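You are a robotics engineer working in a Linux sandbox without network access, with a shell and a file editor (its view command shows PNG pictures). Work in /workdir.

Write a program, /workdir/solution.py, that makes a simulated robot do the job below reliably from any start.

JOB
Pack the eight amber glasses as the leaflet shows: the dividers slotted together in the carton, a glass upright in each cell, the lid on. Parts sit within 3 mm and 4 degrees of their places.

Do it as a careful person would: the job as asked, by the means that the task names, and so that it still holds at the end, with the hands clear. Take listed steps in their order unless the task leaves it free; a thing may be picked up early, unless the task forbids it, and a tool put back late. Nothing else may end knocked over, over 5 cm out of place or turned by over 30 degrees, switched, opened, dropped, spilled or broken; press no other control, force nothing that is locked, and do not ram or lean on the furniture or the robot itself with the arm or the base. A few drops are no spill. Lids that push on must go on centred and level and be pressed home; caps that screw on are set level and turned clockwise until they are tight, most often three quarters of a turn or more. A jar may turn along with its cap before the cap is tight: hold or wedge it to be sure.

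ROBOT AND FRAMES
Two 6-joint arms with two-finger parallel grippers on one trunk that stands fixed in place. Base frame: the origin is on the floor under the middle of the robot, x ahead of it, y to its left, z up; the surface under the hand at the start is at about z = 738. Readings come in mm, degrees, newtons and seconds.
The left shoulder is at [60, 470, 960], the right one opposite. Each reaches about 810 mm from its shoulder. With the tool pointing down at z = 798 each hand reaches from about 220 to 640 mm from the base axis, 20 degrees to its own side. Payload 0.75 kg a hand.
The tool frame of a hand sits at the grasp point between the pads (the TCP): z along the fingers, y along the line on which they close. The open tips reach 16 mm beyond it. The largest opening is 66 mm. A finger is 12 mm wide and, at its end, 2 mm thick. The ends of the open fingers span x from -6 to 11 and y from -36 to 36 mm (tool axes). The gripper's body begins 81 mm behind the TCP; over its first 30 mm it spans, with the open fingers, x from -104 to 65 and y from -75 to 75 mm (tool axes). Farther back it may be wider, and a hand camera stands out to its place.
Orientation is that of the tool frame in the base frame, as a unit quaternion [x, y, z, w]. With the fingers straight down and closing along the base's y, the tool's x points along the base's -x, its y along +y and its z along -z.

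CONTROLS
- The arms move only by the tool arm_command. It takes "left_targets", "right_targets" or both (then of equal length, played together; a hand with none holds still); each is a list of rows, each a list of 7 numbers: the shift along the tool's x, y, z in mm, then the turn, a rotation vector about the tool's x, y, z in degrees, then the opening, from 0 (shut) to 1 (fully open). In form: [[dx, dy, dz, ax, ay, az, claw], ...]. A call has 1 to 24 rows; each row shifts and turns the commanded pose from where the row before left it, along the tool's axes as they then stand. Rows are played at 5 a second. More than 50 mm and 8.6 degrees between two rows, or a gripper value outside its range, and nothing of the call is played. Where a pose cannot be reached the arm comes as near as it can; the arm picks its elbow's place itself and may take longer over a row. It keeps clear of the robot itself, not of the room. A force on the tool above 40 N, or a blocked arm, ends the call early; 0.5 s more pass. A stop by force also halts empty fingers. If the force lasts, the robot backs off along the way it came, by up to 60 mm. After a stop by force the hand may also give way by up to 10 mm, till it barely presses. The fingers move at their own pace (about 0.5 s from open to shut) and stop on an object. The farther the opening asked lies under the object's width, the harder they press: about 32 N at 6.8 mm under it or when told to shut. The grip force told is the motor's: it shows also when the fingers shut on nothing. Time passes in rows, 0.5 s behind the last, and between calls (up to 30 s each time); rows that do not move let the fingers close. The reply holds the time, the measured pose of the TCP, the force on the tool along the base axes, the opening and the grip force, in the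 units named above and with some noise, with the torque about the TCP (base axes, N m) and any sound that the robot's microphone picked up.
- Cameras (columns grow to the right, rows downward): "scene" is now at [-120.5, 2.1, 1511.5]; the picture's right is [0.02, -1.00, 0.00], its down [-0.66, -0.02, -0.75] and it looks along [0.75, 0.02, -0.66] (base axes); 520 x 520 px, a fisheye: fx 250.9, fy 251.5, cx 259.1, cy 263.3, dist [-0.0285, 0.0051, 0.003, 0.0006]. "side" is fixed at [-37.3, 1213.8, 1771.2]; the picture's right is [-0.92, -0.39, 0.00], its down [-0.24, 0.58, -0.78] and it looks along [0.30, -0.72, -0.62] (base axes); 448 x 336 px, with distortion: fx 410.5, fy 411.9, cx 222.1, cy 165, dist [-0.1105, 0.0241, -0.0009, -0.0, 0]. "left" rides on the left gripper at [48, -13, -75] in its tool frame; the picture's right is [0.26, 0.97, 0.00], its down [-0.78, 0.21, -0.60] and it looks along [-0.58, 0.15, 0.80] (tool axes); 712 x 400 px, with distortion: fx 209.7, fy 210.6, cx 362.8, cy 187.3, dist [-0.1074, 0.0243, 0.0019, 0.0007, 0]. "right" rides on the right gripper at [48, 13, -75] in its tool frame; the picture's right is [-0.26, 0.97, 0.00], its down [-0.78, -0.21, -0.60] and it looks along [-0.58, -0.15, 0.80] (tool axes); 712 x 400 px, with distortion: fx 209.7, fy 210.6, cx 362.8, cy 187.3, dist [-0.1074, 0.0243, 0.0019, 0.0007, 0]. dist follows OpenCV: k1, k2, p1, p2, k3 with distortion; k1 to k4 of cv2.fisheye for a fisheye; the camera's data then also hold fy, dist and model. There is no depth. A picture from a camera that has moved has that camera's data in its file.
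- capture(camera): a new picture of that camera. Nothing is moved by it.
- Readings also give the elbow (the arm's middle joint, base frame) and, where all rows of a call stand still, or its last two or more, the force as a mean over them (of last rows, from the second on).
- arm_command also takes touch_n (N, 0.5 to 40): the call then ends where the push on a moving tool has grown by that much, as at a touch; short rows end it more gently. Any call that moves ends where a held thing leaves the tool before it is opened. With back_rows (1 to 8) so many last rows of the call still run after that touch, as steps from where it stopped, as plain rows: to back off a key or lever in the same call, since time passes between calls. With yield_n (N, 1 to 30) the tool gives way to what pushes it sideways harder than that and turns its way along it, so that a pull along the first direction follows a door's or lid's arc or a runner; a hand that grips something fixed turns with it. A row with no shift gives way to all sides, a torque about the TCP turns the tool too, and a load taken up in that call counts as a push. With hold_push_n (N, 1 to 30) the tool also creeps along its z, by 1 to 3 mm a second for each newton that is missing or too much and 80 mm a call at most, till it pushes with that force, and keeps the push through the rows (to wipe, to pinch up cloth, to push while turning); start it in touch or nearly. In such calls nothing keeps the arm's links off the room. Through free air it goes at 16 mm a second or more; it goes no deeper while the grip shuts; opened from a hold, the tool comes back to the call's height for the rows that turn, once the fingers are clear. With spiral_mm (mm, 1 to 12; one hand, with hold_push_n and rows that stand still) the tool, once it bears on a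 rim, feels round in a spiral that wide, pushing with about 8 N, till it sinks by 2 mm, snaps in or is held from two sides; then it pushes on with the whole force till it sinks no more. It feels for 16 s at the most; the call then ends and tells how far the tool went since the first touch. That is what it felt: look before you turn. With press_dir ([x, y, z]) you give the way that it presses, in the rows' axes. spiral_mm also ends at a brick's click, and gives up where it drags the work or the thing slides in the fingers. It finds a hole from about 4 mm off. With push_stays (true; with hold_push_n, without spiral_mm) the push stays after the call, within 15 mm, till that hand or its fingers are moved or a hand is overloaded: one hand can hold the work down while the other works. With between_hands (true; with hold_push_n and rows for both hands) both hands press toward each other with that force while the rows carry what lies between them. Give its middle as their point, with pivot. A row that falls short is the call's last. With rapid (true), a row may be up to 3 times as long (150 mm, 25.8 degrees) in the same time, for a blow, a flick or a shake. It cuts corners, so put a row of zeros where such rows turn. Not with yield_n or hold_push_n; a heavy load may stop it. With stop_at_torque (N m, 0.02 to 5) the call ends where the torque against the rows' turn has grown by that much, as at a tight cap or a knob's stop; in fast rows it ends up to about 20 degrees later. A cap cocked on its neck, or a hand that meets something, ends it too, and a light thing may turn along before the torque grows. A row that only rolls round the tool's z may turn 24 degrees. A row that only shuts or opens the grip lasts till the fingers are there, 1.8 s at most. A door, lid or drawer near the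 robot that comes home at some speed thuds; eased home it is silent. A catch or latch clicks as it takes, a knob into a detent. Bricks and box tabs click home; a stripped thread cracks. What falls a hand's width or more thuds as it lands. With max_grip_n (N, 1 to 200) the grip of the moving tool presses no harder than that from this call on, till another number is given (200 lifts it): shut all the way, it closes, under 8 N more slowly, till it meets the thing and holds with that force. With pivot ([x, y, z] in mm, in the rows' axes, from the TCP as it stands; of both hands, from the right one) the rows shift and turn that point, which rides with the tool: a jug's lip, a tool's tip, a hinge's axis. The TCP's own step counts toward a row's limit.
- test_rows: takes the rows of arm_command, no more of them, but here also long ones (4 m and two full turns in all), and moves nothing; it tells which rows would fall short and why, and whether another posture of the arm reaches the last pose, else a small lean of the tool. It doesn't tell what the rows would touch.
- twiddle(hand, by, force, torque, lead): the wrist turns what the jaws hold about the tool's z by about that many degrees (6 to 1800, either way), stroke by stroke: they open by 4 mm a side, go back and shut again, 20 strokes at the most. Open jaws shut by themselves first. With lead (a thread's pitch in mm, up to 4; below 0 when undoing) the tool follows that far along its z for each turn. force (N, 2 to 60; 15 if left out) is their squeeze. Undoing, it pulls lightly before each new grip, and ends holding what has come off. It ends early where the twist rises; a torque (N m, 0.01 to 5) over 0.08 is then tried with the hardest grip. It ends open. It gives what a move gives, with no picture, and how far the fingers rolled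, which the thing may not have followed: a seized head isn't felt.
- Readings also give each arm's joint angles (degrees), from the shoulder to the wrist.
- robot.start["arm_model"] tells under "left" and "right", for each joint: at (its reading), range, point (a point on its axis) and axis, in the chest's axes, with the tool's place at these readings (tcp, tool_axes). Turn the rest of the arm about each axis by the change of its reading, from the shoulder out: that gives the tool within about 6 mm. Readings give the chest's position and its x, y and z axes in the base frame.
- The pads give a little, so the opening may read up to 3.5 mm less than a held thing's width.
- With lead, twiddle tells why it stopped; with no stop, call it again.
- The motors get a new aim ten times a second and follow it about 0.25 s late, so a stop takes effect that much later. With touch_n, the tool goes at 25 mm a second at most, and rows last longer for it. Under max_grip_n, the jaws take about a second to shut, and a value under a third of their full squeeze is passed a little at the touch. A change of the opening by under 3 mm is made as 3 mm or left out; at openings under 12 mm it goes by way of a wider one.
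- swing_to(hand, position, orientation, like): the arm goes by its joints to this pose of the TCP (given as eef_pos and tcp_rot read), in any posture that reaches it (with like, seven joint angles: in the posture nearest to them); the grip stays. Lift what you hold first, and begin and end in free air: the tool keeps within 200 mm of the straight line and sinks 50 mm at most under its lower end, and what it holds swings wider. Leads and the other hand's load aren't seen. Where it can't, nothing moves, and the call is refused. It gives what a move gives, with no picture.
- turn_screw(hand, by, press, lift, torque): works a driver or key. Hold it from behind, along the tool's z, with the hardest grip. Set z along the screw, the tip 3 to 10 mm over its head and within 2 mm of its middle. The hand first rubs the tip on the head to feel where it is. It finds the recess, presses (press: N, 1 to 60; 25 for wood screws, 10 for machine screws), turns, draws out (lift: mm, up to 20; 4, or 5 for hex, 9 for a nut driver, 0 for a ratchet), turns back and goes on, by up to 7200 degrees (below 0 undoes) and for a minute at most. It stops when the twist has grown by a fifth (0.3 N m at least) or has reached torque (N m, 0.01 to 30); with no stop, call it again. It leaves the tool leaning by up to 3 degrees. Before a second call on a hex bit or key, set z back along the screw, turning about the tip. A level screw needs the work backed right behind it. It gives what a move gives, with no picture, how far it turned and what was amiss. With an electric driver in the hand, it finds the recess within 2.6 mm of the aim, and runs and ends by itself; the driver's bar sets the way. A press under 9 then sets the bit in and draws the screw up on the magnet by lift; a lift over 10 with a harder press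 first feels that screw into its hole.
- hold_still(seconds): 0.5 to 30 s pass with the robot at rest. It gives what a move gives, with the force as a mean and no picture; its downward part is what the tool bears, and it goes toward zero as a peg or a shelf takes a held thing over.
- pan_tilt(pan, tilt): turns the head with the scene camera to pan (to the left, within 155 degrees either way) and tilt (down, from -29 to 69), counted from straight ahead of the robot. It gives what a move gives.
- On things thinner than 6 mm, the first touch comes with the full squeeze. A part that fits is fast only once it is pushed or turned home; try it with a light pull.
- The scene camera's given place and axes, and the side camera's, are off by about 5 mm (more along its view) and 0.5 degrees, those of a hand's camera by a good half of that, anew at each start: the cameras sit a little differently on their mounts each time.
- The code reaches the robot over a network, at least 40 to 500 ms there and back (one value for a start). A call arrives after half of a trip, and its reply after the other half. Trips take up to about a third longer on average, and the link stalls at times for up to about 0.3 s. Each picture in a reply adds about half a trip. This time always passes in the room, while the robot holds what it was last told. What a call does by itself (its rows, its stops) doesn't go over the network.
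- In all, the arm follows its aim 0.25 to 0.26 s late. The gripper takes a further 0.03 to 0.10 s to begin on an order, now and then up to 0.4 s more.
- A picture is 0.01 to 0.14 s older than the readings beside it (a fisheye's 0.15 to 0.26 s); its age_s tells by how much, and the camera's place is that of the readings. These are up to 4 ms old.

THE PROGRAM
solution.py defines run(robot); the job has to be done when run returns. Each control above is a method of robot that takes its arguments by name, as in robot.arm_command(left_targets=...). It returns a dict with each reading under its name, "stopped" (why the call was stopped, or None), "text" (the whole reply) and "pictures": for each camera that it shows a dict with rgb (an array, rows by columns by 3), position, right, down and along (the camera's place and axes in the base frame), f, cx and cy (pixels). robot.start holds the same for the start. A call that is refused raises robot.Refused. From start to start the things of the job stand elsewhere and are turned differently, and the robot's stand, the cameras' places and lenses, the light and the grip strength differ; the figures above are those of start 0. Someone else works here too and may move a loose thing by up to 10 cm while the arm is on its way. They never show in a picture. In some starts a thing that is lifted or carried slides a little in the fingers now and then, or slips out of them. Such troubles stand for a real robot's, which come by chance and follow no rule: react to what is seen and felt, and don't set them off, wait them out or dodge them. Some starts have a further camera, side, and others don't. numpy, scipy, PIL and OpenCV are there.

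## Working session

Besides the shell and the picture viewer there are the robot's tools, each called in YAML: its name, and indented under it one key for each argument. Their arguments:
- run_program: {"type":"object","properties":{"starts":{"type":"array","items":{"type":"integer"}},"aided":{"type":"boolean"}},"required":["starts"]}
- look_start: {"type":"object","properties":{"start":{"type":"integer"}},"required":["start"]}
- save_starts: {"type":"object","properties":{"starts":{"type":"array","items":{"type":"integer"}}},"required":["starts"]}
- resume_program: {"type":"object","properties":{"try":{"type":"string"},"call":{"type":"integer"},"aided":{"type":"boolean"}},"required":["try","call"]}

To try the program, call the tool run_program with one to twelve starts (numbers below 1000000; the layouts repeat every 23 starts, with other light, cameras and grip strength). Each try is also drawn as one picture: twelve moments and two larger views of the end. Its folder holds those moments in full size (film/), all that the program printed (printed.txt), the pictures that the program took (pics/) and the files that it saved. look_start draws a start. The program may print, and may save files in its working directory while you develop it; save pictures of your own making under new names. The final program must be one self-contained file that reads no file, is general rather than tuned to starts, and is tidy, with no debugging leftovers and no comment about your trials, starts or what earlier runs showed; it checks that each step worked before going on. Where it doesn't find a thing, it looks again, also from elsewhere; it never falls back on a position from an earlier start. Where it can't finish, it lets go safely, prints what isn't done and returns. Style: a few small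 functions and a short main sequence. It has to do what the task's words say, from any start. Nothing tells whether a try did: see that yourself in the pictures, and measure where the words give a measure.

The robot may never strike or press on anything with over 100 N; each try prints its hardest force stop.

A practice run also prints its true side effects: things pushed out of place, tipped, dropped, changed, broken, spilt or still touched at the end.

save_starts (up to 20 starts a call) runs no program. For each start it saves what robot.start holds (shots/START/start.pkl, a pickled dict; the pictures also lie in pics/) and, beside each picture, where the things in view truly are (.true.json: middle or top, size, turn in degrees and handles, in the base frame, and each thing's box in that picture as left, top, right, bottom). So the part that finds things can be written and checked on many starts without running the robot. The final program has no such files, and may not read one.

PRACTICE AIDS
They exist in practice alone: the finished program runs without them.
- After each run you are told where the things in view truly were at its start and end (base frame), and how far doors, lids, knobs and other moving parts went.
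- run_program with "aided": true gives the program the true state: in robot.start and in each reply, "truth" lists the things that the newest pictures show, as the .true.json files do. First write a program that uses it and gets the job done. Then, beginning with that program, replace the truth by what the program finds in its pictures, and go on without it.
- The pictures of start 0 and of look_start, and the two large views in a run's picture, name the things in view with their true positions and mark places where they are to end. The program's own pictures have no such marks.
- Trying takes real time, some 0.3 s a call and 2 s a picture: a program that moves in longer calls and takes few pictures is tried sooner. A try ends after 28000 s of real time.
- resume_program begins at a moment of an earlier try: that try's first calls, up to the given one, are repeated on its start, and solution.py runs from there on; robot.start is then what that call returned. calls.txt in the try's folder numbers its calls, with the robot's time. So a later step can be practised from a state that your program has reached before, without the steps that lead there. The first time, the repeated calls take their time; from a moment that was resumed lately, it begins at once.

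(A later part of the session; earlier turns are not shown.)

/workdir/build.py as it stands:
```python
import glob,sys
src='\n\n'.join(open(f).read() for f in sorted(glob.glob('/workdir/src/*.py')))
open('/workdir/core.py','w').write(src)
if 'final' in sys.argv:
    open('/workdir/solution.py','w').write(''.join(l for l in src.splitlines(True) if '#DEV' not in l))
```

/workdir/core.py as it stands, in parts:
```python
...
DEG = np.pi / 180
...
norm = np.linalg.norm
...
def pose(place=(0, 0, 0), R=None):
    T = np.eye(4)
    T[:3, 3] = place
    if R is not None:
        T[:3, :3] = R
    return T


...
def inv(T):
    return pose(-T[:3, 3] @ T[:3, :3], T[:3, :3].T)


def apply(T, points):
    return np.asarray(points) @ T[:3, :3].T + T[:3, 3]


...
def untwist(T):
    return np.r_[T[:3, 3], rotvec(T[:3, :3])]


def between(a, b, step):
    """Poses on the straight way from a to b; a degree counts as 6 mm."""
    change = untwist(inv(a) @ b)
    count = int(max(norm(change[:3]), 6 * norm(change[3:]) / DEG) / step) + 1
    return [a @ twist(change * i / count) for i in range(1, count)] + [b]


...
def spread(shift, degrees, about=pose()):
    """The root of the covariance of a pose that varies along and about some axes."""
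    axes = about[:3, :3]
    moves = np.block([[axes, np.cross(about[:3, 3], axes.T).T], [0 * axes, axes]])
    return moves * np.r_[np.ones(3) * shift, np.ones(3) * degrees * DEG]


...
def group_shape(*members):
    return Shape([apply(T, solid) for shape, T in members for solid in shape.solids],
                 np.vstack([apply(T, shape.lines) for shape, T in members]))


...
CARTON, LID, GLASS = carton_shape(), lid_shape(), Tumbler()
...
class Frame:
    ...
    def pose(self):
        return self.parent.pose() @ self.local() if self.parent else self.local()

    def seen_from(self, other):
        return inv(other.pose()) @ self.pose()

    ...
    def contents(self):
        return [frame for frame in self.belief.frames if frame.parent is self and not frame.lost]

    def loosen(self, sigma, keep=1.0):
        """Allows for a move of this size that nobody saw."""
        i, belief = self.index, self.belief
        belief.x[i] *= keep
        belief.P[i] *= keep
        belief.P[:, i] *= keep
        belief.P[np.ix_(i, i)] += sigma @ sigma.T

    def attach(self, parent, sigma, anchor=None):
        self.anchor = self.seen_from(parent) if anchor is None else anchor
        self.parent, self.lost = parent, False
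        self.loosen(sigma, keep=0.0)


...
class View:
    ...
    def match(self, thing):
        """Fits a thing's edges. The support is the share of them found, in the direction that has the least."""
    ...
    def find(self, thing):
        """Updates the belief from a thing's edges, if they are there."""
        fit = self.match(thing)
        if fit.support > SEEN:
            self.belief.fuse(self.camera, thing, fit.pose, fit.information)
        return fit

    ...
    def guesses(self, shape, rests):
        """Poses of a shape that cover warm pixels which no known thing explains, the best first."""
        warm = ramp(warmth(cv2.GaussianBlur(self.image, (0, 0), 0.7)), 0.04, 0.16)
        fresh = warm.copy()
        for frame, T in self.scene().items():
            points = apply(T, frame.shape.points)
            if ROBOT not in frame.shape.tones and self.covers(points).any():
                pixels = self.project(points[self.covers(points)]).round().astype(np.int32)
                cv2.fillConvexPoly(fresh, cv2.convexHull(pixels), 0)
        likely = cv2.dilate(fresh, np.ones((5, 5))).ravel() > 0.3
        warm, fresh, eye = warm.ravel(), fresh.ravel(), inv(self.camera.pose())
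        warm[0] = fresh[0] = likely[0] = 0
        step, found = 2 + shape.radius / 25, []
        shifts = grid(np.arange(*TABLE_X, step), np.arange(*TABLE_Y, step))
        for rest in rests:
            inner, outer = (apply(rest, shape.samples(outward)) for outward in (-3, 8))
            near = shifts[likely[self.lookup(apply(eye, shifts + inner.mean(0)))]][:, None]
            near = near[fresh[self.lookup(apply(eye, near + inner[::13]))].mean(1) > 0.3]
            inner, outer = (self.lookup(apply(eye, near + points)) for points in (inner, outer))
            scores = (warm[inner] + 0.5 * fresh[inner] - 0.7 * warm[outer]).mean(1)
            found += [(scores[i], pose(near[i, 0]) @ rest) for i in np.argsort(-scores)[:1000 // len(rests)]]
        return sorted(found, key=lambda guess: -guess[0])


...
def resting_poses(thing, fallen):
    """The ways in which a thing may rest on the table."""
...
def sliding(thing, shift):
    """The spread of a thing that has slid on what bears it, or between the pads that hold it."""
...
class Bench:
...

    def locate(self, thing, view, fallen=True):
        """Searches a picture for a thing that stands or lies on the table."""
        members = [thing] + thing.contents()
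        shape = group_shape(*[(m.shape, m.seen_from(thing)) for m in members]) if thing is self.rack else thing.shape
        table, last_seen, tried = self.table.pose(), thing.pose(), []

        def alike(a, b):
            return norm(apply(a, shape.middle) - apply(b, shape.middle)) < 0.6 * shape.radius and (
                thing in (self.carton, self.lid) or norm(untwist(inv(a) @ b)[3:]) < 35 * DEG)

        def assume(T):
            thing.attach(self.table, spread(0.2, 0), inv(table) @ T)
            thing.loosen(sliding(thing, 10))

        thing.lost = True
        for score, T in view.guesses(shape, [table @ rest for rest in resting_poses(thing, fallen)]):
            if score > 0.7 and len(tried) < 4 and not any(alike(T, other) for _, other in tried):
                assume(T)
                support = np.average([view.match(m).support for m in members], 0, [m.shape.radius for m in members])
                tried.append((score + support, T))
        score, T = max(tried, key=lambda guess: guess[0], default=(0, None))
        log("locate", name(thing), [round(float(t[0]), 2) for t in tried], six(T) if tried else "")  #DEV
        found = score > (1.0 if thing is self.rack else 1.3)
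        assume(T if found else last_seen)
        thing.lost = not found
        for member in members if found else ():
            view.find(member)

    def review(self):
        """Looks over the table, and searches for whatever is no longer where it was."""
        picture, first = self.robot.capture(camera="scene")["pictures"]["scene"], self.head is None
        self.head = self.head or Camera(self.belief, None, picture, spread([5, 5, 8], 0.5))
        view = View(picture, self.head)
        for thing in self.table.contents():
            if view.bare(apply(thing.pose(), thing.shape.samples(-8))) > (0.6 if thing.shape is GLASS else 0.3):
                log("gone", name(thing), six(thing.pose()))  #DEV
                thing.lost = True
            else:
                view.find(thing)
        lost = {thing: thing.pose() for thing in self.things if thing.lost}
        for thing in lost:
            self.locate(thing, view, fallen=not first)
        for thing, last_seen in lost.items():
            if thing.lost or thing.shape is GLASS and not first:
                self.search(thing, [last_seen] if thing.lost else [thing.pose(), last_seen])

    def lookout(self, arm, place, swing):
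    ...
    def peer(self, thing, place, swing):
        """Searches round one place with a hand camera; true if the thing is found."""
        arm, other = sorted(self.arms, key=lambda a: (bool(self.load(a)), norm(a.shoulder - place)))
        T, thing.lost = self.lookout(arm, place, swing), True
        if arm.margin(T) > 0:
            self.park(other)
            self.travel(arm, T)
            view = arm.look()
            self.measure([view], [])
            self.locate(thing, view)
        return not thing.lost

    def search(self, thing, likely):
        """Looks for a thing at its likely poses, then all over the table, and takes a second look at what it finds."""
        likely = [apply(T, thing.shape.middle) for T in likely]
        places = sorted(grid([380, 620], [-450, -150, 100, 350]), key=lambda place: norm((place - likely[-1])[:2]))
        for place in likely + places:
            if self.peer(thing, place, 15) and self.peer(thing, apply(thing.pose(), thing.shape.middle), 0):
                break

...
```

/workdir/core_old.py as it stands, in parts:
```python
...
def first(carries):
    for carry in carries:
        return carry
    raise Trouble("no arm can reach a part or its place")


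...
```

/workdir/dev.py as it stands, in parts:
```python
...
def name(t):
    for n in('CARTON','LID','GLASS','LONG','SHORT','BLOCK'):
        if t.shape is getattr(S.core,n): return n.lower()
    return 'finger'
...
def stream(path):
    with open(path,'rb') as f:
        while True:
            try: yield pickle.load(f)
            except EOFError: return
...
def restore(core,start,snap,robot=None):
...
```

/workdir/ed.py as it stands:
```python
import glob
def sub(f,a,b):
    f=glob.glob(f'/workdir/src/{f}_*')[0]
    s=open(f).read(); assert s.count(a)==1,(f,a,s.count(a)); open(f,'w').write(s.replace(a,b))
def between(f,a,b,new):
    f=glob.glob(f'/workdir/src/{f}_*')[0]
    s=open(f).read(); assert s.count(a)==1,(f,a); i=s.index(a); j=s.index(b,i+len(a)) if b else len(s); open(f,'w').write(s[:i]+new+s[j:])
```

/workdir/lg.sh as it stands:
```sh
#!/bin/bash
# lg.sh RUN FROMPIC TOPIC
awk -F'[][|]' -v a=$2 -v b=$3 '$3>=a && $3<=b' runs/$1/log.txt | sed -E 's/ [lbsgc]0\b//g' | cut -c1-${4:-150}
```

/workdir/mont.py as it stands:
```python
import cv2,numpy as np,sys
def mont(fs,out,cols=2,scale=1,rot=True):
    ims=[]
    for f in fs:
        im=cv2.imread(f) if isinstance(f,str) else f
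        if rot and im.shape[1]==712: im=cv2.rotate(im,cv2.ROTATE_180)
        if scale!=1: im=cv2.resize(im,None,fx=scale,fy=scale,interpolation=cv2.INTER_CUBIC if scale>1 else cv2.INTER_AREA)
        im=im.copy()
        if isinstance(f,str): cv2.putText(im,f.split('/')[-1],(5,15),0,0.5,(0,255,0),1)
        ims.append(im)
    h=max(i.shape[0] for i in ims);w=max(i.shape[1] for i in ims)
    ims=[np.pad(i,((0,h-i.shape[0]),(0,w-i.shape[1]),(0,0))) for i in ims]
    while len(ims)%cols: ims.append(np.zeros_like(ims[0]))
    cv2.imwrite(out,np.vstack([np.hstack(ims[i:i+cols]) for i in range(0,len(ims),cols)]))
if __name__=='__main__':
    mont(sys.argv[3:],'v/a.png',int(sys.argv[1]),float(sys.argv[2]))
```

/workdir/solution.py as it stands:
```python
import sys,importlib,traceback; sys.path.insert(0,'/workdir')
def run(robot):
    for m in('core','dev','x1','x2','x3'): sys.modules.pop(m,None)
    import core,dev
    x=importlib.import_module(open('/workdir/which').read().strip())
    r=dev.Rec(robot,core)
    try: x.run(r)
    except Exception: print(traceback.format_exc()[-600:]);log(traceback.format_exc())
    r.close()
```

```bash
cd /workdir && for s in 209 211 214 217; do echo == $s; grep -E "DROP|LYING|AFTER|GAVE|TROUBLE|CARRY|grip |gone|locate" runs/023_start$s/log.txt | tail -n +12 | cut -c1-130; done
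```

```text
== 209
[24|7] grip 40.8
[26|7] DROP [446.9 95.9]
[34|8] locate glass [1.81, 1.76, 1.42, 1.52] [450.2 95.8 740.4 0 0 0]
[36|9] locate glass [1.92, 1.59, 1.33, 1.28] [446.4 95.8 740.1 0 0 0]
[38|10] locate glass [1.99, 1.63, 1.31, 1.25] [450.2 92 739.7 0 0 0]
[47|12] grip 41.7
[49|12] DROP [373.1 147.3]
[57|13] locate glass [1.89, 1.81, 1.51, 1.38] [373.8 145.4 739.8 0 0 0]
[59|14] locate glass [1.88, 1.49, 1.26, 1.32] [377.7 145.4 739.6 0 0 0]
[61|15] locate glass [1.8, 1.5, 1.24, 1.35] [377.7 141.6 739.5 0 0 0]
[74|17] grip 41.7
[76|17] DROP [384.3 52]
[84|18] gone carton [389.8 -88 739.7 0 0 -3]
[84|18] locate carton [1.67] [390.3 -118 739.4 0 0 3]
[84|18] locate glass [1.62, 1.6, 1.42, 1.49] [289 -3.7 757.6 -45.6 78.9 47.4]
[86|19] locate glass [1.65, 1.27, 1.23, 1.18] [285.1 -7.5 757.6 -45.6 78.9 47.4]
[88|20] locate glass [1.04, 1.34, 1.3, 1.02] [893.2 -275.3 757.6 -108 28.9 112.4]
[88|20] LYING [-232 175 21.] tilt 0 vs 88
[88|20] TROUBLE no arm can reach a part or its place
[92|21] gone glass [884.5 -272 757.6 -106.4 31.1 110.8]
[92|21] locate glass [1.61, 1.62, 1.52, 1.48] [337.2 59.2 757.6 98.5 40.8 -102.6]
[94|22] locate glass [1.61, 1.31, 1.2, 1.22] [285.1 -7.5 757.6 -45.6 78.9 47.4]
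[96|23] locate glass [1.3, 1.01, 1.66, 1.25] [285.1 -7.5 757.6 -45.6 78.9 47.4]
[96|23] LYING [-6 -2 -0.] tilt 88 vs 88
[96|23] == CARRY glass right cost 7.8 slant 89 [288.5 -1.3] [295 -350.4]
[101|25] TROUBLE a part is not where it should be
[105|26] locate glass [1.59, 1.61, 1.47, 1.51] [329 65.6 758 88.6 51.2 -92.2]
[107|27] locate glass [1.59, 1.33, 1.18, 1.77] [333.4 55.4 758 98.5 40.8 -102.6]
[109|28] locate glass [1.34, 1.01, 1.26, 1.65] [285.1 -7.5 758 -45.6 78.9 47.4]
[109|28] LYING [-6 -2 -1.] tilt 88 vs 88
[109|28] == CARRY glass right cost 7.6 slant 89 [287.8 -2.1] [295 -350.4]
[114|30] TROUBLE a part is not where it should be
[118|31] locate glass [1.59, 1.59, 1.47, 1.46] [285.1 -7.5 757.8 -45.6 78.9 47.4]
[120|32] locate glass [1.62, 1.75, 1.18, 1.31] [325.1 61.8 757.8 88.6 51.2 -92.2]
[122|33] locate glass [1.08, 1.05, 1.32, 1.23] [889.4 -275.3 757.8 -108 28.9 112.4]
[122|33] LYING [-231 178 21.] tilt 0 vs 88
[122|33] TROUBLE no arm can reach a part or its place
[126|34] gone glass [883.2 -275 757.7 -106.3 31.3 110.7]
[126|34] locate glass [1.58, 1.48, 1.58, 1.46] [329 69.4 757.7 88.6 51.2 -92.2]
[128|35] locate glass [1.61, 1.29, 1.22, 1.69] [333.4 55.4 757.7 98.5 40.8 -102.6]
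[130|36] locate glass [1.03, 1.3, 1.35, 1.05] [893.2 -279.1 757.7 -108 28.9 112.4]
[130|36] LYING [-231 178 21.] tilt 0 vs 88
[130|36] TROUBLE no arm can reach a part or its place
[130|36] GAVE UP no arm can reach a part or its place
[146|38] grip 41.7
[148|38] DROP [500.3 364.4]
[156|39] gone glass [883.6 -275.6 757.7 -106.1 31.6 110.5]
[156|39] locate glass [1.71, 1.68, 1.8, 1.63] [491.9 362 757.7 -22.9 85.5 23.9]
[156|39] locate glass [1.59, 1.61, 1.48, 1.43] [329 65.6 757.7 88.6 51.2 -92.2]
[158|40] locate glass [1.91, 1.55, 1.21, 1.18] [507.4 366.8 739.5 0 0 0]
[160|41] locate glass [2.02, 1.62, 1.35, 1.33] [507.4 363 739.5 0 0 0]
[162|42] locate glass [1.64, 1.31, 1.7, 1.21] [333.4 55.4 757.7 98.5 40.8 -102.6]
[164|43] locate glass [1.35, 1.03, 1.28, 1.03] [881.7 -271.5 757.7 -108 28.9 112.4]
[164|43] LYING [-227 175 21.] tilt 0 vs 88
[164|43] TROUBLE no arm can reach a part or its place
[168|44] gone glass [879.3 -272.7 757.7 -106 31.7 110.5]
[168|44] locate glass [1.56, 1.66, 1.48, 1.51] [329 65.6 757.7 88.6 51.2 -92.2]
[170|45] locate glass [1.59, 1.31, 1.18, 1.18] [285.1 -7.5 757.7 -45.6 78.9 47.4]
[172|46] locate glass [1.31, 1.25, .99, 1.63] [285.1 -7.5 757.7 -45.6 78.9 47.4]
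[172|46] LYING [-6 -1 -0.] tilt 88 vs 88
[172|46] == CARRY glass right cost 7.6 slant 89 [287.8 -2.9] [295 -350.4]
[177|48] TROUBLE a part is not where it should be
[181|49] locate glass [1.52, 1.67, 1.48, 1.48] [329 65.6 757.8 88.6 51.2 -92.2]
[183|50] locate glass [1.59, 1.27, 1.23, 1.7] [325.1 61.8 757.8 88.6 51.2 -92.2]
[185|51] locate glass [1.33, 1.24, 1.66, 1.03] [285.1 -7.5 757.8 -45.6 78.9 47.4]
[185|51] LYING [-6 -1 -0.] tilt 88 vs 88
[185|51] == CARRY glass right cost 7.6 slant 89 [287.9 -3.1] [295 -350.4]
[190|53] TROUBLE a part is not where it should be
[194|54] locate glass [1.5, 1.69, 1.48, 1.51] [333.4 55.4 757.7 98.5 40.8 -102.6]
[196|55] locate glass [1.6, 1.32, 1.74, 1.2] [333.4 55.4 757.7 98.5 40.8 -102.6]
[198|56] locate glass [1.36, 1.17, 1.17, 1.02] [881.7 -271.5 757.7 -108 28.9 112.4]
[198|56] LYING [-228 176 21.] tilt 0 vs 88
[198|56] TROUBLE no arm can reach a part or its place
[202|57] gone glass [880.8 -274 757.7 -106.2 31.5 110.6]
[202|57] locate glass [1.58, 1.6, 1.48, 1.48] [329 69.4 757.7 88.6 51.2 -92.2]
[204|58] locate glass [1.63, 1.79, 1.27, 1.21] [333.4 55.4 757.7 98.5 40.8 -102.6]
[206|59] locate glass [1.04, 1.3, 1.02, 1.03] [889.4 -275.3 757.7 -108 28.9 112.4]
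[206|59] LYING [-230 177 21.] tilt 0 vs 88
[206|59] TROUBLE no arm can reach a part or its place
[206|59] GAVE UP no arm can reach a part or its place
[222|61] grip 40.8
[224|61] DROP [505.3 238.6]
[232|62] gone glass [882.2 -274.5 757.3 -106.4 31.1 110.8]
[232|62] locate glass [1.81, 1.76, 1.55, 1.61] [511.2 240.8 739.1 0 0 0]
[232|62] locate glass [1.61, 1.54, 1.47, 1.52] [329 65.6 757.3 88.6 51.2 -92.2]
[234|63] locate glass [2.05, 1.59, 1.36, 1.32] [511.2 237 739.2 0 0 0]
[236|64] locate glass [2.06, 1.6, 1.32, 1.31] [511.2 237 739.1 0 0 0]
[238|65] locate glass [1.58, 1.32, 1.71, 1.27] [325.1 61.8 757.3 88.6 51.2 -92.2]
[240|66] locate glass [1.33, 1.27, 1.01, 1.64] [285.1 -11.3 757.3 -45.6 78.9 47.4]
[240|66] LYING [-6 -1 0.] tilt 88 vs 88
[240|66] == CARRY glass right cost 7.6 slant 89 [288.1 -3.2] [295 -350.4]
[245|68] TROUBLE a part is not where it should be
[249|69] locate glass [1.68, 1.51, 1.47, 1.51] [329 65.6 757.3 88.6 51.2 -92.2]
[251|70] locate glass [1.6, 1.29, 1.28, 1.71] [333.4 55.4 757.3 98.5 40.8 -102.6]
[253|71] locate glass [1.03, 1.35, 1.13, 1.01] [881.7 -271.5 757.3 -108 28.9 112.4]
[253|71] LYING [-228 177 21.] tilt 0 vs 88
[253|71] TROUBLE no arm can reach a part or its place
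[257|72] gone glass [880.8 -274.5 757.3 -106.1 31.7 110.5]
[257|72] locate glass [1.6, 1.6, 1.47, 1.51] [329 65.6 757.3 88.6 51.2 -92.2]
[259|73] locate glass [1.64, 1.27, 1.69, 1.16] [325.1 61.8 757.3 88.6 51.2 -92.2]
[261|74] locate glass [1.05, 1.1, 1.01, 1.3] [889.4 -275.3 757.3 -108 28.9 112.4]
[264|75] locate glass [1.38, 1.26, 1.27, 1.2] [840.4 77 757.3 88.6 51.2 -92.2]
[267|76] locate glass [1.28, 1.24, 1.19, 1.27] [829.6 -78.2 757.3 98.5 40.8 -102.6]
[270|77] locate glass [1.3, 1.49, 1.28, 1.17] [808 57.4 758.7 -45.6 78.9 47.4]
[273|78] locate glass [1.24, 1.33, 1.3, 1.12] [835.9 -90.3 758.6 108 28.9 -112.4]
[273|78] LYING [-182 32 20.] tilt 0 vs 88
[273|78] TROUBLE no arm can reach a part or its place
[277|79] LYING [-182 32 20.] tilt 0 vs 88
[277|79] TROUBLE no arm can reach a part or its place
[280|80] LYING [-182 32 20.] tilt 0 vs 88
[280|80] TROUBLE no arm can reach a part or its place
[280|80] GAVE UP no arm can reach a part or its place
[296|82] grip 41.7
[298|82] DROP [342.8 351.9]
[306|83] locate glass [1.86, 1.69, 1.73, 1.55] [347.1 355.3 740.6 0 0 0]
[308|84] locate glass [1.88, 1.55, 1.64, 1.9] [337.2 59.2 758.8 98.5 40.8 -102.6]
[310|85] locate glass [1.92, 1.67, 1.03, 1.31] [325.1 61.8 758.7 88.6 51.2 -92.2]
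[310|85] LYING [-6 -1 -1.] tilt 88 vs 88
[310|85] == CARRY glass left cost 5.9 slant 74 [332.2 63.5] [455 140.]
[318|87] grip 38.4
[330|90] AFTER [-6 -2 0.] tilt 0 vs 0
[344|93] grip 40.8
[346|93] DROP [442.7 75.4]
[354|94] locate glass [1.81, 1.88, 1.74, 1.7] [343.3 351.5 739.8 0 0 0]
[356|95] locate glass [1.88, 1.51, 1.0, 1.11] [347.1 351.5 739.8 0 0 0]
[358|96] locate glass [1.9, 1.52, 1.12, 1.11] [347.1 351.5 739.8 0 0 0]
== 211
[25|7] grip 41.7
[27|7] DROP [343.5 145.9]
[35|8] locate glass [1.79, 1.7, 1.31, 1.27] [343.3 145.4 730.4 0 0 0]
[37|9] locate glass [1.87, 1.58, 1.24, 1.23] [343.3 145.4 730.8 0 0 0]
[39|10] locate glass [1.93, 1.58, 1.26, 1.25] [347.1 141.6 730.6 0 0 0]
[49|12] grip 41.3
[51|12] DROP [356.6 -30.8]
[59|13] locate glass [1.84, 1.58, 1.43, 1.37] [350.9 -30.1 730.5 0 0 0]
[61|14] locate glass [2.08, 1.65, 1.32, 1.32] [354.8 -26.3 730.4 0 0 0]
[63|15] locate glass [1.98, 1.58, 1.3, 1.31] [354.8 -26.3 730 0 0 0]
[72|17] grip 41.6
[74|17] DROP [353.5 98]
[82|18] locate glass [1.57, 1.46, 1.36, 1.47] [347.1 95.8 730.9 0 0 0]
[84|19] locate glass [1.85, 1.56, 1.26, 1.22] [350.9 95.8 731 0 0 0]
[86|20] locate glass [1.89, 1.6, 1.28, 1.26] [354.8 92 731 0 0 0]
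[96|22] grip 41.3
[98|22] DROP [354.4 -65.2]
[106|23] locate glass [1.87, 1.75, 1.5, 1.36] [350.9 -64.5 731.2 0 0 0]
[108|24] locate glass [2.09, 1.65, 1.33, 1.35] [354.8 -60.7 731.1 0 0 0]
[110|25] locate glass [2.02, 1.58, 1.28, 1.28] [354.8 -64.5 730.9 0 0 0]
[119|27] grip 41.7
[121|27] DROP [459.1 336.1]
[129|28] locate glass [1.96, 1.86, 1.91, 1.7] [461.6 336.2 731.2 0 0 0]
[131|29] locate glass [2.04, 1.64, 1.28, 1.26] [465.4 336.2 731.3 0 0 0]
[133|30] locate glass [1.98, 1.63, 1.31, 1.31] [465.4 332.4 731.2 0 0 0]
[142|32] grip 41.6
[144|32] DROP [339.3 352.4]
[152|33] locate glass [1.91, 1.75, 1.36, 1.47] [334.6 310 749.5 78.3 60 -81.5]
[154|34] locate glass [1.99, 1.65, 1.26, 1.11] [334.6 310 749.5 78.3 60 -81.5]
[156|35] locate glass [2.02, 1.67, 1.3, 1.4] [334.6 310 749.5 78.3 60 -81.5]
[156|35] LYING [-4 -2 1.] tilt 89 vs 88
[156|35] == CARRY glass left cost 2.7 slant 34 [333.4 310.2] [315 210.]
[164|37] grip 40.5
[176|40] AFTER [-5 -3 1.] tilt 0 vs 0
[186|43] grip 40.5
[188|43] DROP [355.9 241.2]
[196|44] locate glass [1.77, 1.79, 1.4, 1.29] [362.4 244.7 731.1 0 0 0]
[198|45] locate glass [2.05, 1.59, 1.31, 1.3] [358.6 240.8 731.1 0 0 0]
[200|46] locate glass [1.99, 1.61, 1.31, 1.3] [358.6 240.8 731 0 0 0]
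== 214
[25|7] grip 40.4
[27|7] DROP [394.1 222.5]
[35|8] locate glass [1.84, 1.75, 1.48, 1.51] [392.9 221.8 750.7 0 0 0]
[37|9] locate glass [1.92, 1.53, 1.28, 1.23] [396.7 221.8 750.9 0 0 0]
[39|10] locate glass [1.96, 1.58, 1.32, 1.26] [400.6 217.9 749.7 0 0 0]
[48|12] grip 41.1
[50|12] DROP [528.6 23.6]
[58|13] locate glass [1.81, 1.72, 1.61, 1.61] [526.5 23.3 748.9 0 0 0]
[60|14] locate glass [1.88, 1.56, 1.3, 1.27] [526.5 23.3 748.9 0 0 0]
[62|15] locate glass [1.91, 1.58, 1.28, 1.28] [530.3 19.5 749 0 0 0]
[72|17] grip 40.4
[74|17] DROP [307.7 347.2]
[82|18] locate glass [1.26, 1.27, 1.3, 1.18] [819.5 -91.5 767.2 -45.6 78.9 47.4]
[84|19] locate glass [1.22, 1.21, 1.14, 1.19] [802.4 -49.7 766.5 -56.7 73.9 59]
[87|20] locate glass [1.28, 1.78, 1.17, 1.54] [271.3 360.2 766.5 -116.7 15.4 121.5]
[89|21] locate glass [1.29, 1.22, 1.78, 1.53] [275.1 360.2 765.8 -116.7 15.4 121.5]
[91|22] locate glass [1.26, 1.31, 1.19, 1.17] [874.7 50.3 765.6 88.6 51.2 -92.2]
[93|23] locate glass [1.25, 1.19, 1.14, 1.2] [863.9 -165.3 765.6 -98.5 40.8 102.6]
[95|24] locate glass [] 
[97|25] locate glass [1.2, 1.22, 1.35, 1.09] [852.5 43.9 765.7 98.5 40.8 -102.6]
[99|26] locate glass [1.32, 1.17, 1.23, 1.12] [842.2 -263.4 765.6 -78.3 60 81.5]
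[99|26] LYING [-308 255 22.] tilt 0 vs 88
[99|26] TROUBLE no arm can reach a part or its place
[103|27] LYING [-308 255 22.] tilt 0 vs 88
[103|27] TROUBLE no arm can reach a part or its place
[106|28] LYING [-308 255 22.] tilt 0 vs 88
[106|28] TROUBLE no arm can reach a part or its place
[109|29] LYING [-308 255 22.] tilt 0 vs 88
[109|29] TROUBLE no arm can reach a part or its place
[112|30] LYING [-308 255 22.] tilt 0 vs 88
[112|30] TROUBLE no arm can reach a part or its place
[112|30] GAVE UP no arm can reach a part or its place
[127|32] grip 41.1
[129|32] DROP [630.5 376.7]
[137|33] locate glass [1.61, 1.67, 1.73, 1.77] [610.2 365.9 765.4 -22.9 85.5 23.9]
[139|34] locate glass [1.71, 1.49, 1.23, 1.17] [637.2 378.2 747.2 0 0 0]
[141|35] locate glass [1.86, 1.52, 1.29, 1.28] [633.4 374.4 747.2 0 0 0]
[150|37] grip 41.2
[152|37] DROP [318 203.7]
[160|38] locate glass [1.4, 1.45, 1.23, 1.28] [313.7 263.4 765.8 -88.6 51.2 92.2]
[162|39] locate glass [1.68, 1.85, 1.93, 1.58] [267.5 364.1 765.8 -116.7 15.4 121.5]
[164|40] locate glass [1.87, 1.56, 1.63, 1.37] [317.5 255.8 765.7 -88.6 51.2 92.2]
[166|41] locate glass [1.88, 1.95, 1.63, 1.61] [267.5 364.1 765.6 -116.7 15.4 121.5]
[166|41] LYING [-1 0 1.] tilt 89 vs 88
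[166|41] == CARRY glass left cost 10.0 slant 114 [265.1 361.5] [365 175.4]
[173|43] grip 38.6
[185|46] AFTER [-2 -1 3.] tilt 88 vs 88
[186|47] LYING [-2 -1 3.] tilt 88 vs 88
[186|47] == CARRY glass left cost 2.9 slant 44 [364.1 176.6] [350 175.]
[196|49] grip 39.3
[208|52] AFTER [-2 0 2.] tilt 0 vs 0
[218|55] grip 40.7
[220|55] DROP [338.5 349.6]
[228|56] locate glass [1.5, 1.49, 1.43, 1.38] [339.5 351.5 746.3 0 0 0]
[230|57] locate glass [1.95, 1.72, 1.26, 1.7] [321.3 255.8 764.5 -88.6 51.2 92.2]
[232|58] locate glass [1.91, 1.68, 1.54, 1.64] [317.5 259.6 764.4 -88.6 51.2 92.2]
[232|58] LYING [-1 0 2.] tilt 88 vs 88
[232|58] == CARRY glass left cost 4.2 slant 59 [316.1 259.7] [315 280.]
[235|59] TROUBLE the left arm was stopped: stopped in row 10 (left hand): the force on the tool passed its limit at 57 N (the read
[239|60] LYING [-1 0 2.] tilt 88 vs 88
[239|60] == CARRY glass left cost 4.2 slant 59 [315.9 258.6] [315 280.]
[246|62] TROUBLE the left arm was stopped: stopped in row 14 (left hand): the force on the tool passed its limit at 40 N (the read
[250|63] LYING [-2 0 3.] tilt 88 vs 88
[250|63] == CARRY glass left cost 4.2 slant 59 [316.6 259.6] [315 280.]
[258|65] TROUBLE the left arm was stopped: stopped in row 14 (left hand): the force on the tool passed its limit at 40 N (the read
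[262|66] LYING [-2 -1 3.] tilt 88 vs 88
[262|66] == CARRY glass left cost 4.2 slant 59 [316.8 259.8] [315 280.]
[268|68] grip 39.5
[280|71] AFTER [-2 0 3.] tilt 0 vs 0
[292|74] grip 41.6
[294|74] DROP [335.7 290]
[302|75] locate glass [1.83, 1.8, 1.69, 1.6] [373.8 359.1 745.9 0 0 0]
[304|76] locate glass [1.51, 1.6, 1.47, 1.35] [411.7 312.4 764.1 -22.9 85.5 23.9]
[306|77] locate glass [1.57, 1.66, 1.48, 1.22] [411.5 325.9 764.1 -11.5 87.2 11.9]
[306|77] LYING [-1 0 2.] tilt 89 vs 88
[306|77] == CARRY glass left cost 3.4 slant 49 [407.3 316.3] [315 280.]
[313|79] grip 41.0
[325|82] AFTER [-1 -1 3.] tilt 0 vs 0
== 217
[29|7] grip 40.6
[31|7] DROP [450.8 272.7]
[39|8] locate glass [1.82, 1.74, 1.64, 1.68] [454 275.2 741.2 0 0 0]
[41|9] locate glass [1.96, 1.56, 1.29, 1.28] [454 271.4 741.5 0 0 0]
[43|10] locate glass [1.98, 1.55, 1.32, 1.29] [454 271.4 741.1 0 0 0]
[53|12] grip 39.7
[55|12] DROP [332.8 160.1]
[63|13] locate glass [1.7, 1.7, 1.48, 1.46] [335.7 160.7 819.8 0 180 0]
[65|14] locate glass [1.94, 1.54, 1.3, 1.25] [335.7 156.9 739.7 0 0 0]
[67|15] locate glass [1.96, 1.59, 1.31, 1.26] [335.7 156.9 739.3 0 0 0]
[80|17] grip 40.6
[82|17] DROP [569.1 350]
[90|18] locate glass [1.83, 1.67, 1.87, 1.77] [564.4 343 758.5 -22.9 85.5 23.9]
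[92|19] locate glass [1.72, 1.5, 1.26, 1.22] [572.3 347.7 740.3 0 0 0]
[94|20] locate glass [1.79, 1.47, 1.26, 1.26] [576.1 347.7 740.3 0 0 0]
[103|22] grip 39.7
[105|22] DROP [562.3 253.9]
[109|22] GAVE UP the left arm was stopped: out of reach
[126|24] grip 40.6
[128|24] DROP [317.8 209.2]
[137|25] locate glass [1.58, 1.62, 1.52, 1.62] [511.5 316.2 759.8 -108 28.9 112.4]
[139|26] locate glass [1.88, 1.62, 1.04, 1.0] [519.2 312.4 759.8 -108 28.9 112.4]
[141|27] locate glass [1.95, 1.66, 1.58, 1.91] [329.1 168.8 759.8 56.7 73.9 -59]
[141|27] LYING [-8 5 -0.] tilt 89 vs 88
[141|27] == CARRY glass right cost 3.6 slant 39 [328.9 171] [350 175.]
[152|29] grip 40.6
[165|32] AFTER [-8 3 1.] tilt 0 vs 0
[176|35] grip 41.2
[178|35] DROP [595.6 238.8]
[186|36] locate glass [1.68, 1.51, 1.59, 1.51] [549.9 243.6 757.2 116.7 15.4 -121.5]
[188|37] locate glass [1.88, 1.89, 1.49, 1.63] [515.3 316.2 757.2 -108 28.9 112.4]
[190|38] locate glass [1.6, 1.88, 1.26, 1.28] [519.2 312.4 757.2 -108 28.9 112.4]
[190|38] LYING [-6 4 2.] tilt 88 vs 88
[190|38] == CARRY glass left cost 3.6 slant 39 [520.2 315.9] [385 280.]
[197|40] grip 38.6
[210|43] AFTER [-6 3 1.] tilt 0 vs 0
[222|46] grip 40.9
[224|46] DROP [337 289.3]
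[232|47] locate glass [1.63, 1.42, 1.52, 1.38] [309.3 279.9 758.2 108 28.9 -112.4]
[234|48] locate glass [1.8, 1.66, 1.7, 1.38] [301.6 276.1 758.2 108 28.9 -112.4]
[236|49] locate glass [1.73, 1.65, 1.68, 1.59] [301.6 276.1 758.2 108 28.9 -112.4]
[236|49] LYING [-6 4 0.] tilt 88 vs 88
[236|49] == CARRY glass left cost 6.8 slant 84 [303.1 273.1] [365 245.4]
[245|51] grip 38.9
[257|54] AFTER [-7 2 1.] tilt 88 vs 88
[258|55] LYING [-7 2 1.] tilt 88 vs 88
[258|55] == CARRY glass left cost 2.3 slant 34 [363.4 247.1] [315 280.]
[268|57] grip 40.6
[280|60] AFTER [-7 3 1.] tilt 0 vs 0
```

```bash
cd /workdir && cat sh.py ov.py; ./lg.sh 023_start214 58 66 200; ./lg.sh 023_start209 23 25 200; ./lg.sh 023_start217 22 22 250
```

```text
"""sh.py RUN cols x0 y0 x1 y1 scale pics... : crops of raw pictures (hand pictures turned upright)."""
import sys,dev,cv2
from mont import mont
d='runs/'+sys.argv[1];cols,x0,y0,x1,y1=map(int,sys.argv[2:7]);k=float(sys.argv[7]);want=list(map(int,sys.argv[8:]));ims={}
for sn in dev.stream(d+'/snaps.pkl'):
    if sn[0] in want:
        im=dev.picture(sn[3],sn[2])['rgb'][...,::-1]
        im=im[150:420,90:470] if sn[2]=='scene' else im[::-1,::-1][y0:y1,x0:x1]
        im=cv2.resize(im,None,fx=k,fy=k,interpolation=cv2.INTER_CUBIC);cv2.putText(im,str(sn[0]),(5,18),0,.6,(0,255,0),1);ims[sn[0]]=im
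    if len(ims)==len(want): break
mont([ims[w] for w in want if w in ims],'v/a.png',cols,1,False)
"""ov.py RUN NAME scale pics... : the believed outline (before the look) and the hits of a plain match, cropped round the thing."""
import sys,dev,cv2,core
from core import *
from mont import mont
import os;W,H,C=map(int,os.environ.get("WHC","440,440,3").split(","))
d='runs/'+sys.argv[1];k=float(sys.argv[3]);want=list(map(int,sys.argv[4:]));ims=[];st=next(dev.stream(d+'/calls.pkl'))
for sn in dev.stream(d+'/snaps.pkl'):
    if sn[0] in want:
        b,v=dev.restore(core,st,sn);t=b.in_hand()[0] if sys.argv[2]=='held' else eval('b.'+sys.argv[2])
        if t is not b.carton and b.carton.known(): v.find(b.carton)
        t.loosen(sliding(t,.8));f=v.match(t);px,h=v.trace;print(sn[0],round(f.support,2),round(f.evidence,1),six(inv(t.seen_from(v.camera))@f.pose))
        im=cv2.resize(v.lens['rgb'][...,::-1],None,fx=k,fy=k,interpolation=cv2.INTER_CUBIC);P=(px+.5)*k
        for p,w in zip(P,h): im[int(p[1])-1:int(p[1])+1,int(p[0])-1:int(p[0])+1]=(0,255,0) if w>.4 else (255,255,0) if w>.12 else (255,0,255)
        c=(P.min(0)+P.max(0))/2;ims.append(cv2.getRectSubPix(im,(W,H),tuple(map(float,c)))[::-1,::-1])
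    if len(ims)==len(want): break
mont(ims,'v/a.png',min(len(ims),C),1,False)
[232|58]  see
[232|58] locate glass [1.91, 1.68, 1.54, 1.64] [317.5 259.6 764.4 -88.6 51.2 92.2]
[232|58] LYING [-1 0 2.] tilt 88 vs 88
[232|58] == CARRY glass left cost 4.2 slant 59 [316.1 259.7] [315 280.]
[234|59]  see glass 70 e85,69 [0 .8 -.7 .4 0 0]
[235|59] TEXT ['stopped in row 10 (left hand): the force on the tool passed its limit at 57 N (the readings are from after the stop); the commanded pose is now the measured one'] stopped in row 10 (le
[235|59] TROUBLE the left arm was stopped: stopped in row 10 (left hand): the force on the tool passed its limit at 57 N (the readings are from after the stop); the commanded pose is now the measured 
[239|60] LYING [-1 0 2.] tilt 88 vs 88
[239|60] == CARRY glass left cost 4.2 slant 59 [315.9 258.6] [315 280.]
[241|61]  see glass 72 e88,71 [0 .3 -.3 .2 0 0]
[243|62]  see glass 73 e95,78 [0 -.9 .3 -.4 0 0] g38
[246|62] TEXT ['stopped in row 14 (left hand): the force on the tool passed its limit at 40 N (the readings are from after the stop); the commanded pose is now the measured one'] stopped in row 14 (le
[246|62] TROUBLE the left arm was stopped: stopped in row 14 (left hand): the force on the tool passed its limit at 40 N (the readings are from after the stop); the commanded pose is now the measured 
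[250|63] LYING [-2 0 3.] tilt 88 vs 88
[250|63] == CARRY glass left cost 4.2 slant 59 [316.6 259.6] [315 280.]
[252|64]  see glass 69 e85,69 [0 .4 -.1 .3 0 0]
[254|65]  see glass 71 e93,76 [0 -.3 -.2 -.2 0 0] g36
[258|65] TEXT ['stopped in row 14 (left hand): the force on the tool passed its limit at 40 N (the readings are from after the stop); the commanded pose is now the measured one'] stopped in row 14 (le
[258|65] TROUBLE the left arm was stopped: stopped in row 14 (left hand): the force on the tool passed its limit at 40 N (the readings are from after the stop); the commanded pose is now the measured 
[262|66] LYING [-2 -1 3.] tilt 88 vs 88
[262|66] == CARRY glass left cost 4.2 slant 59 [316.8 259.8] [315 280.]
[96|23]  see c73
[96|23] locate glass [1.3, 1.01, 1.66, 1.25] [285.1 -7.5 757.6 -45.6 78.9 47.4]
[96|23] LYING [-6 -2 -0.] tilt 88 vs 88
[96|23] == CARRY glass right cost 7.8 slant 89 [288.5 -1.3] [295 -350.4]
[99|24]  see c52 glass 46 e58,43 [.1 2.4 .3 3.6 0 0]
[101|25]  see c45 g70 glass 15 e7,-11 [0 0 0 0 0 0.] g60
[101|25] TROUBLE a part is not where it should be
[101|22]  see c63 glass 48 e67,51 [-.2 .1 0 0 0 0]
[102|22]  settle [1.2 -.1 -.2]
[102|22] at [-.8 .9 .2 -.1 -.1 .1]
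[103|22] grip 39.7
[105|22] DROP [562.3 253.9]
[106|22] TEXT ['heard: thud'] None
[109|22] TEXT ['left hand out of reach, approached as far as the arm can: row 1 (row 1: the arm is stretched; short by 12.0 mm and .0 degrees)'] None
[109|22] GAVE UP the left arm was stopped: out of reach
```

```bash
cd /workdir && export OPENBLAS_NUM_THREADS=1 && python3 - <<'E'
import cv2
from mont import mont
ims=[cv2.resize(cv2.imread(f'runs/{r}/dbg/{n:03d}.jpg'),None,fx=.5,fy=.5,interpolation=cv2.INTER_AREA) for r,n in (('023_start214',59),('023_start214',62),('023_start209',24),('023_start209',25),('023_start209',20),('023_start214',25))]
mont(ims,'v/a.png',2,1,False)
E
```

```text
(no output)
```

View /workdir/v/a.png

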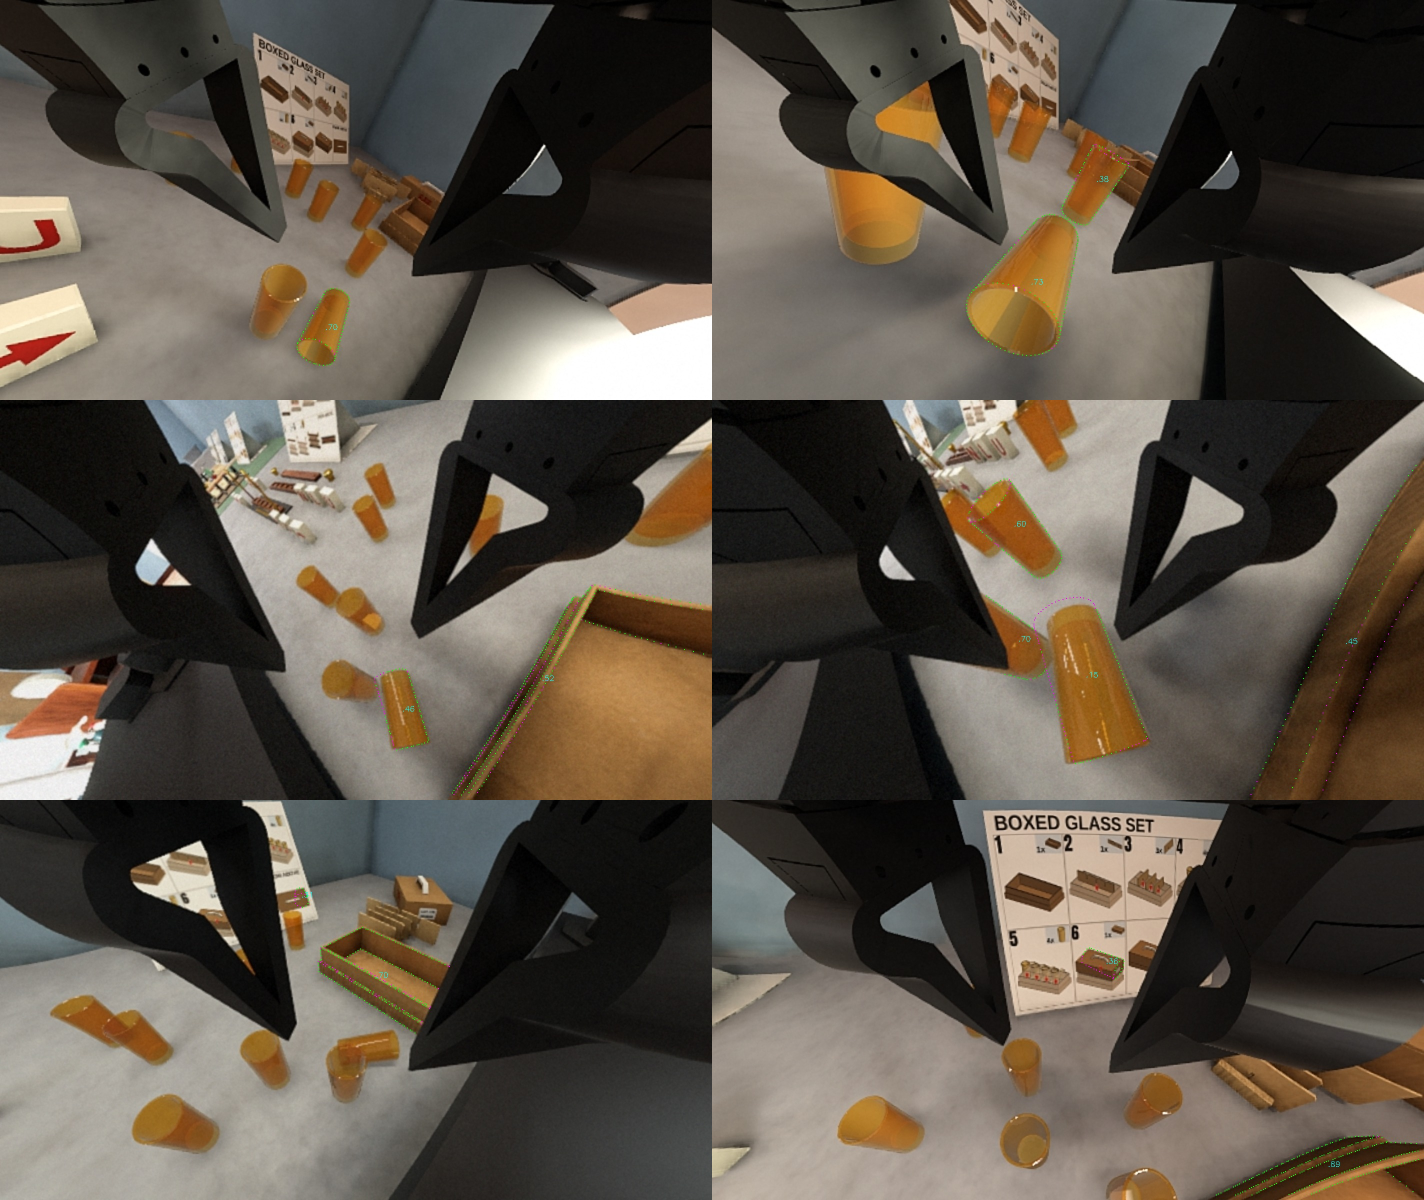

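```bash
cd /workdir && export OPENBLAS_NUM_THREADS=1 && cat > /tmp/e.py <<'E'
from ed import *
between('f','    def locate(self','    def review(self','''    def locate(self, thing, view, near=None):
        """Searches a picture for a thing: as it stands at the start, or however it rests near a place."""
        members = [thing] + thing.contents()
        shape = group_shape(*[(m.shape, m.seen_from(thing)) for m in members]) if thing is self.rack else thing.shape
        table, last_seen, tried = self.table.pose(), thing.pose(), []

        def alike(a, b):
            return norm(apply(a, shape.middle) - apply(b, shape.middle)) < 0.6 * shape.radius and (
                thing in (self.carton, self.lid) or norm(untwist(inv(a) @ b)[3:]) < 35 * DEG)

        def remoteness(T):
            return 0 if near is None else max(0, norm((apply(T, shape.middle) - near)[:2]) - 120) / 800

        def assume(T):
            thing.attach(self.table, spread(0.2, 0), inv(table) @ T)
            thing.loosen(sliding(thing, 10))

        thing.lost = True
        guesses = view.guesses(shape, [table @ rest for rest in resting_poses(thing, near is not None)])
        for score, T in sorted([(score - remoteness(T), T) for score, T in guesses], key=lambda guess: -guess[0]):
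            if score > 0.7 and len(tried) < 4 and not any(alike(T, other) for _, other in tried):
                assume(T)
                support = np.average([view.match(m).support for m in members], 0, [m.shape.radius for m in members])
                tried.append((score + support, T))
        score, T = max(tried, key=lambda guess: guess[0], default=(0, None))
        log("locate", name(thing), [round(float(t[0]), 2) for t in tried], six(T) if tried else "")  #DEV
        found = score > (1.0 if thing is self.rack else 1.4)
        assume(T if found else last_seen)
        thing.lost = not found
        for member in members if found else ():
            view.find(member)

''')
sub('f','''        lost = {thing: thing.pose() for thing in self.things if thing.lost}
        for thing in lost:
            self.locate(thing, view, fallen=not first)
        for thing, last_seen in lost.items():
            if thing.lost or thing.shape is GLASS and not first:
                self.search(thing, [last_seen] if thing.lost else [thing.pose(), last_seen])
''','''        lost = {thing: thing.middle() for thing in self.things if thing.lost}
        for thing, last_seen in lost.items():
            self.locate(thing, view, None if first else last_seen)
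        for thing, last_seen in lost.items():
            if thing.lost or thing.shape is GLASS and not first:
                self.search(thing, [last_seen] if thing.lost else [thing.middle(), last_seen])
''')
sub('f','self.locate(thing, view)\n','self.locate(thing, view, place)\n')
sub('f','''at its likely poses, then all over the table, and takes a second look at what it finds."""
        likely = [apply(T, thing.shape.middle) for T in likely]
''','''at its likely places, then all over the table, and takes a second look at it."""
''')
sub('f','self.peer(thing, apply(thing.pose(), thing.shape.middle), 0)','self.peer(thing, thing.middle(), 0)')
sub('c','''    def seen_from(self''','''    def middle(self):
        return apply(self.pose(), self.shape.middle)

    def seen_from(self''')
sub('d','''        return sorted(found, key=lambda guess: -guess[0])''','        return found')
sub('d','''no known thing explains, the best first."""''','''no known thing explains, with their scores."""''')
E
python3 - < /tmp/e.py; python3 build.py; cat > t33.py <<'E'
"""Replays locate on logged pictures: t33.py RUN x y pics"""
import sys,core,dev,builtins
from core import *
d='runs/'+sys.argv[1];near=np.array([*map(float,sys.argv[2:4]),0]);want=list(map(int,sys.argv[4:]));st=next(dev.stream(d+'/calls.pkl'));builtins.log=print
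for sn in dev.stream(d+'/snaps.pkl'):
    if sn[0] in want:
        b,v=dev.restore(core,st,sn);L=[t for t in b.things if t.lost]
        if L: print(sn[0],sn[2],end=' ');b.locate(L[0],v,near)
    if sn[0]>=max(want): break
E
python3 t33.py 023_start209 290 10 18 19 20 22 23; python3 t33.py 023_start214 307 347 18 19 20 21 22 23;  python3 t33.py 023_start214 620 100 25 26
```

```text
18 scene locate glass [1.52, 1.53, 1.12, 1.26] [329.   65.6 757.6  88.6  51.2 -92.2]
19 left locate glass [1.63, 1.8, 0.92, 0.89] [325.1  61.8 757.6  88.6  51.2 -92.2]
20 left locate glass [1.65, 1.68, 0.81] [ 333.4   55.4  757.6   98.5   40.8 -102.6]
22 left locate glass [1.61, 1.72, 0.89, 0.85] [325.1  61.8 757.6  88.6  51.2 -92.2]
23 left locate glass [1.66, 1.64, 0.8] [285.1  -7.5 757.6 -45.6  78.9  47.4]
18 scene locate glass [1.26, 1.27, 0.86] [ 274.9  350.6  767.3 -108.    28.9  112.4]
19 right locate glass [] 
20 left locate glass [1.28, 1.78, 1.17, 1.54] [ 271.3  360.2  766.5 -116.7   15.4  121.5]
21 left locate glass [1.29, 1.22, 1.78, 1.53] [ 275.1  360.2  765.8 -116.7   15.4  121.5]
22 left locate glass [] 
23 left locate glass [] 
25 left locate glass [1.09, 1.07, 1.23, 1.0] [ 852.5   43.9  765.6   98.5   40.8 -102.6]
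26 left locate glass [1.13, 1.08, 1.01, 0.94] [807.8  65.7 765.7  78.3  60.  -81.5]
```

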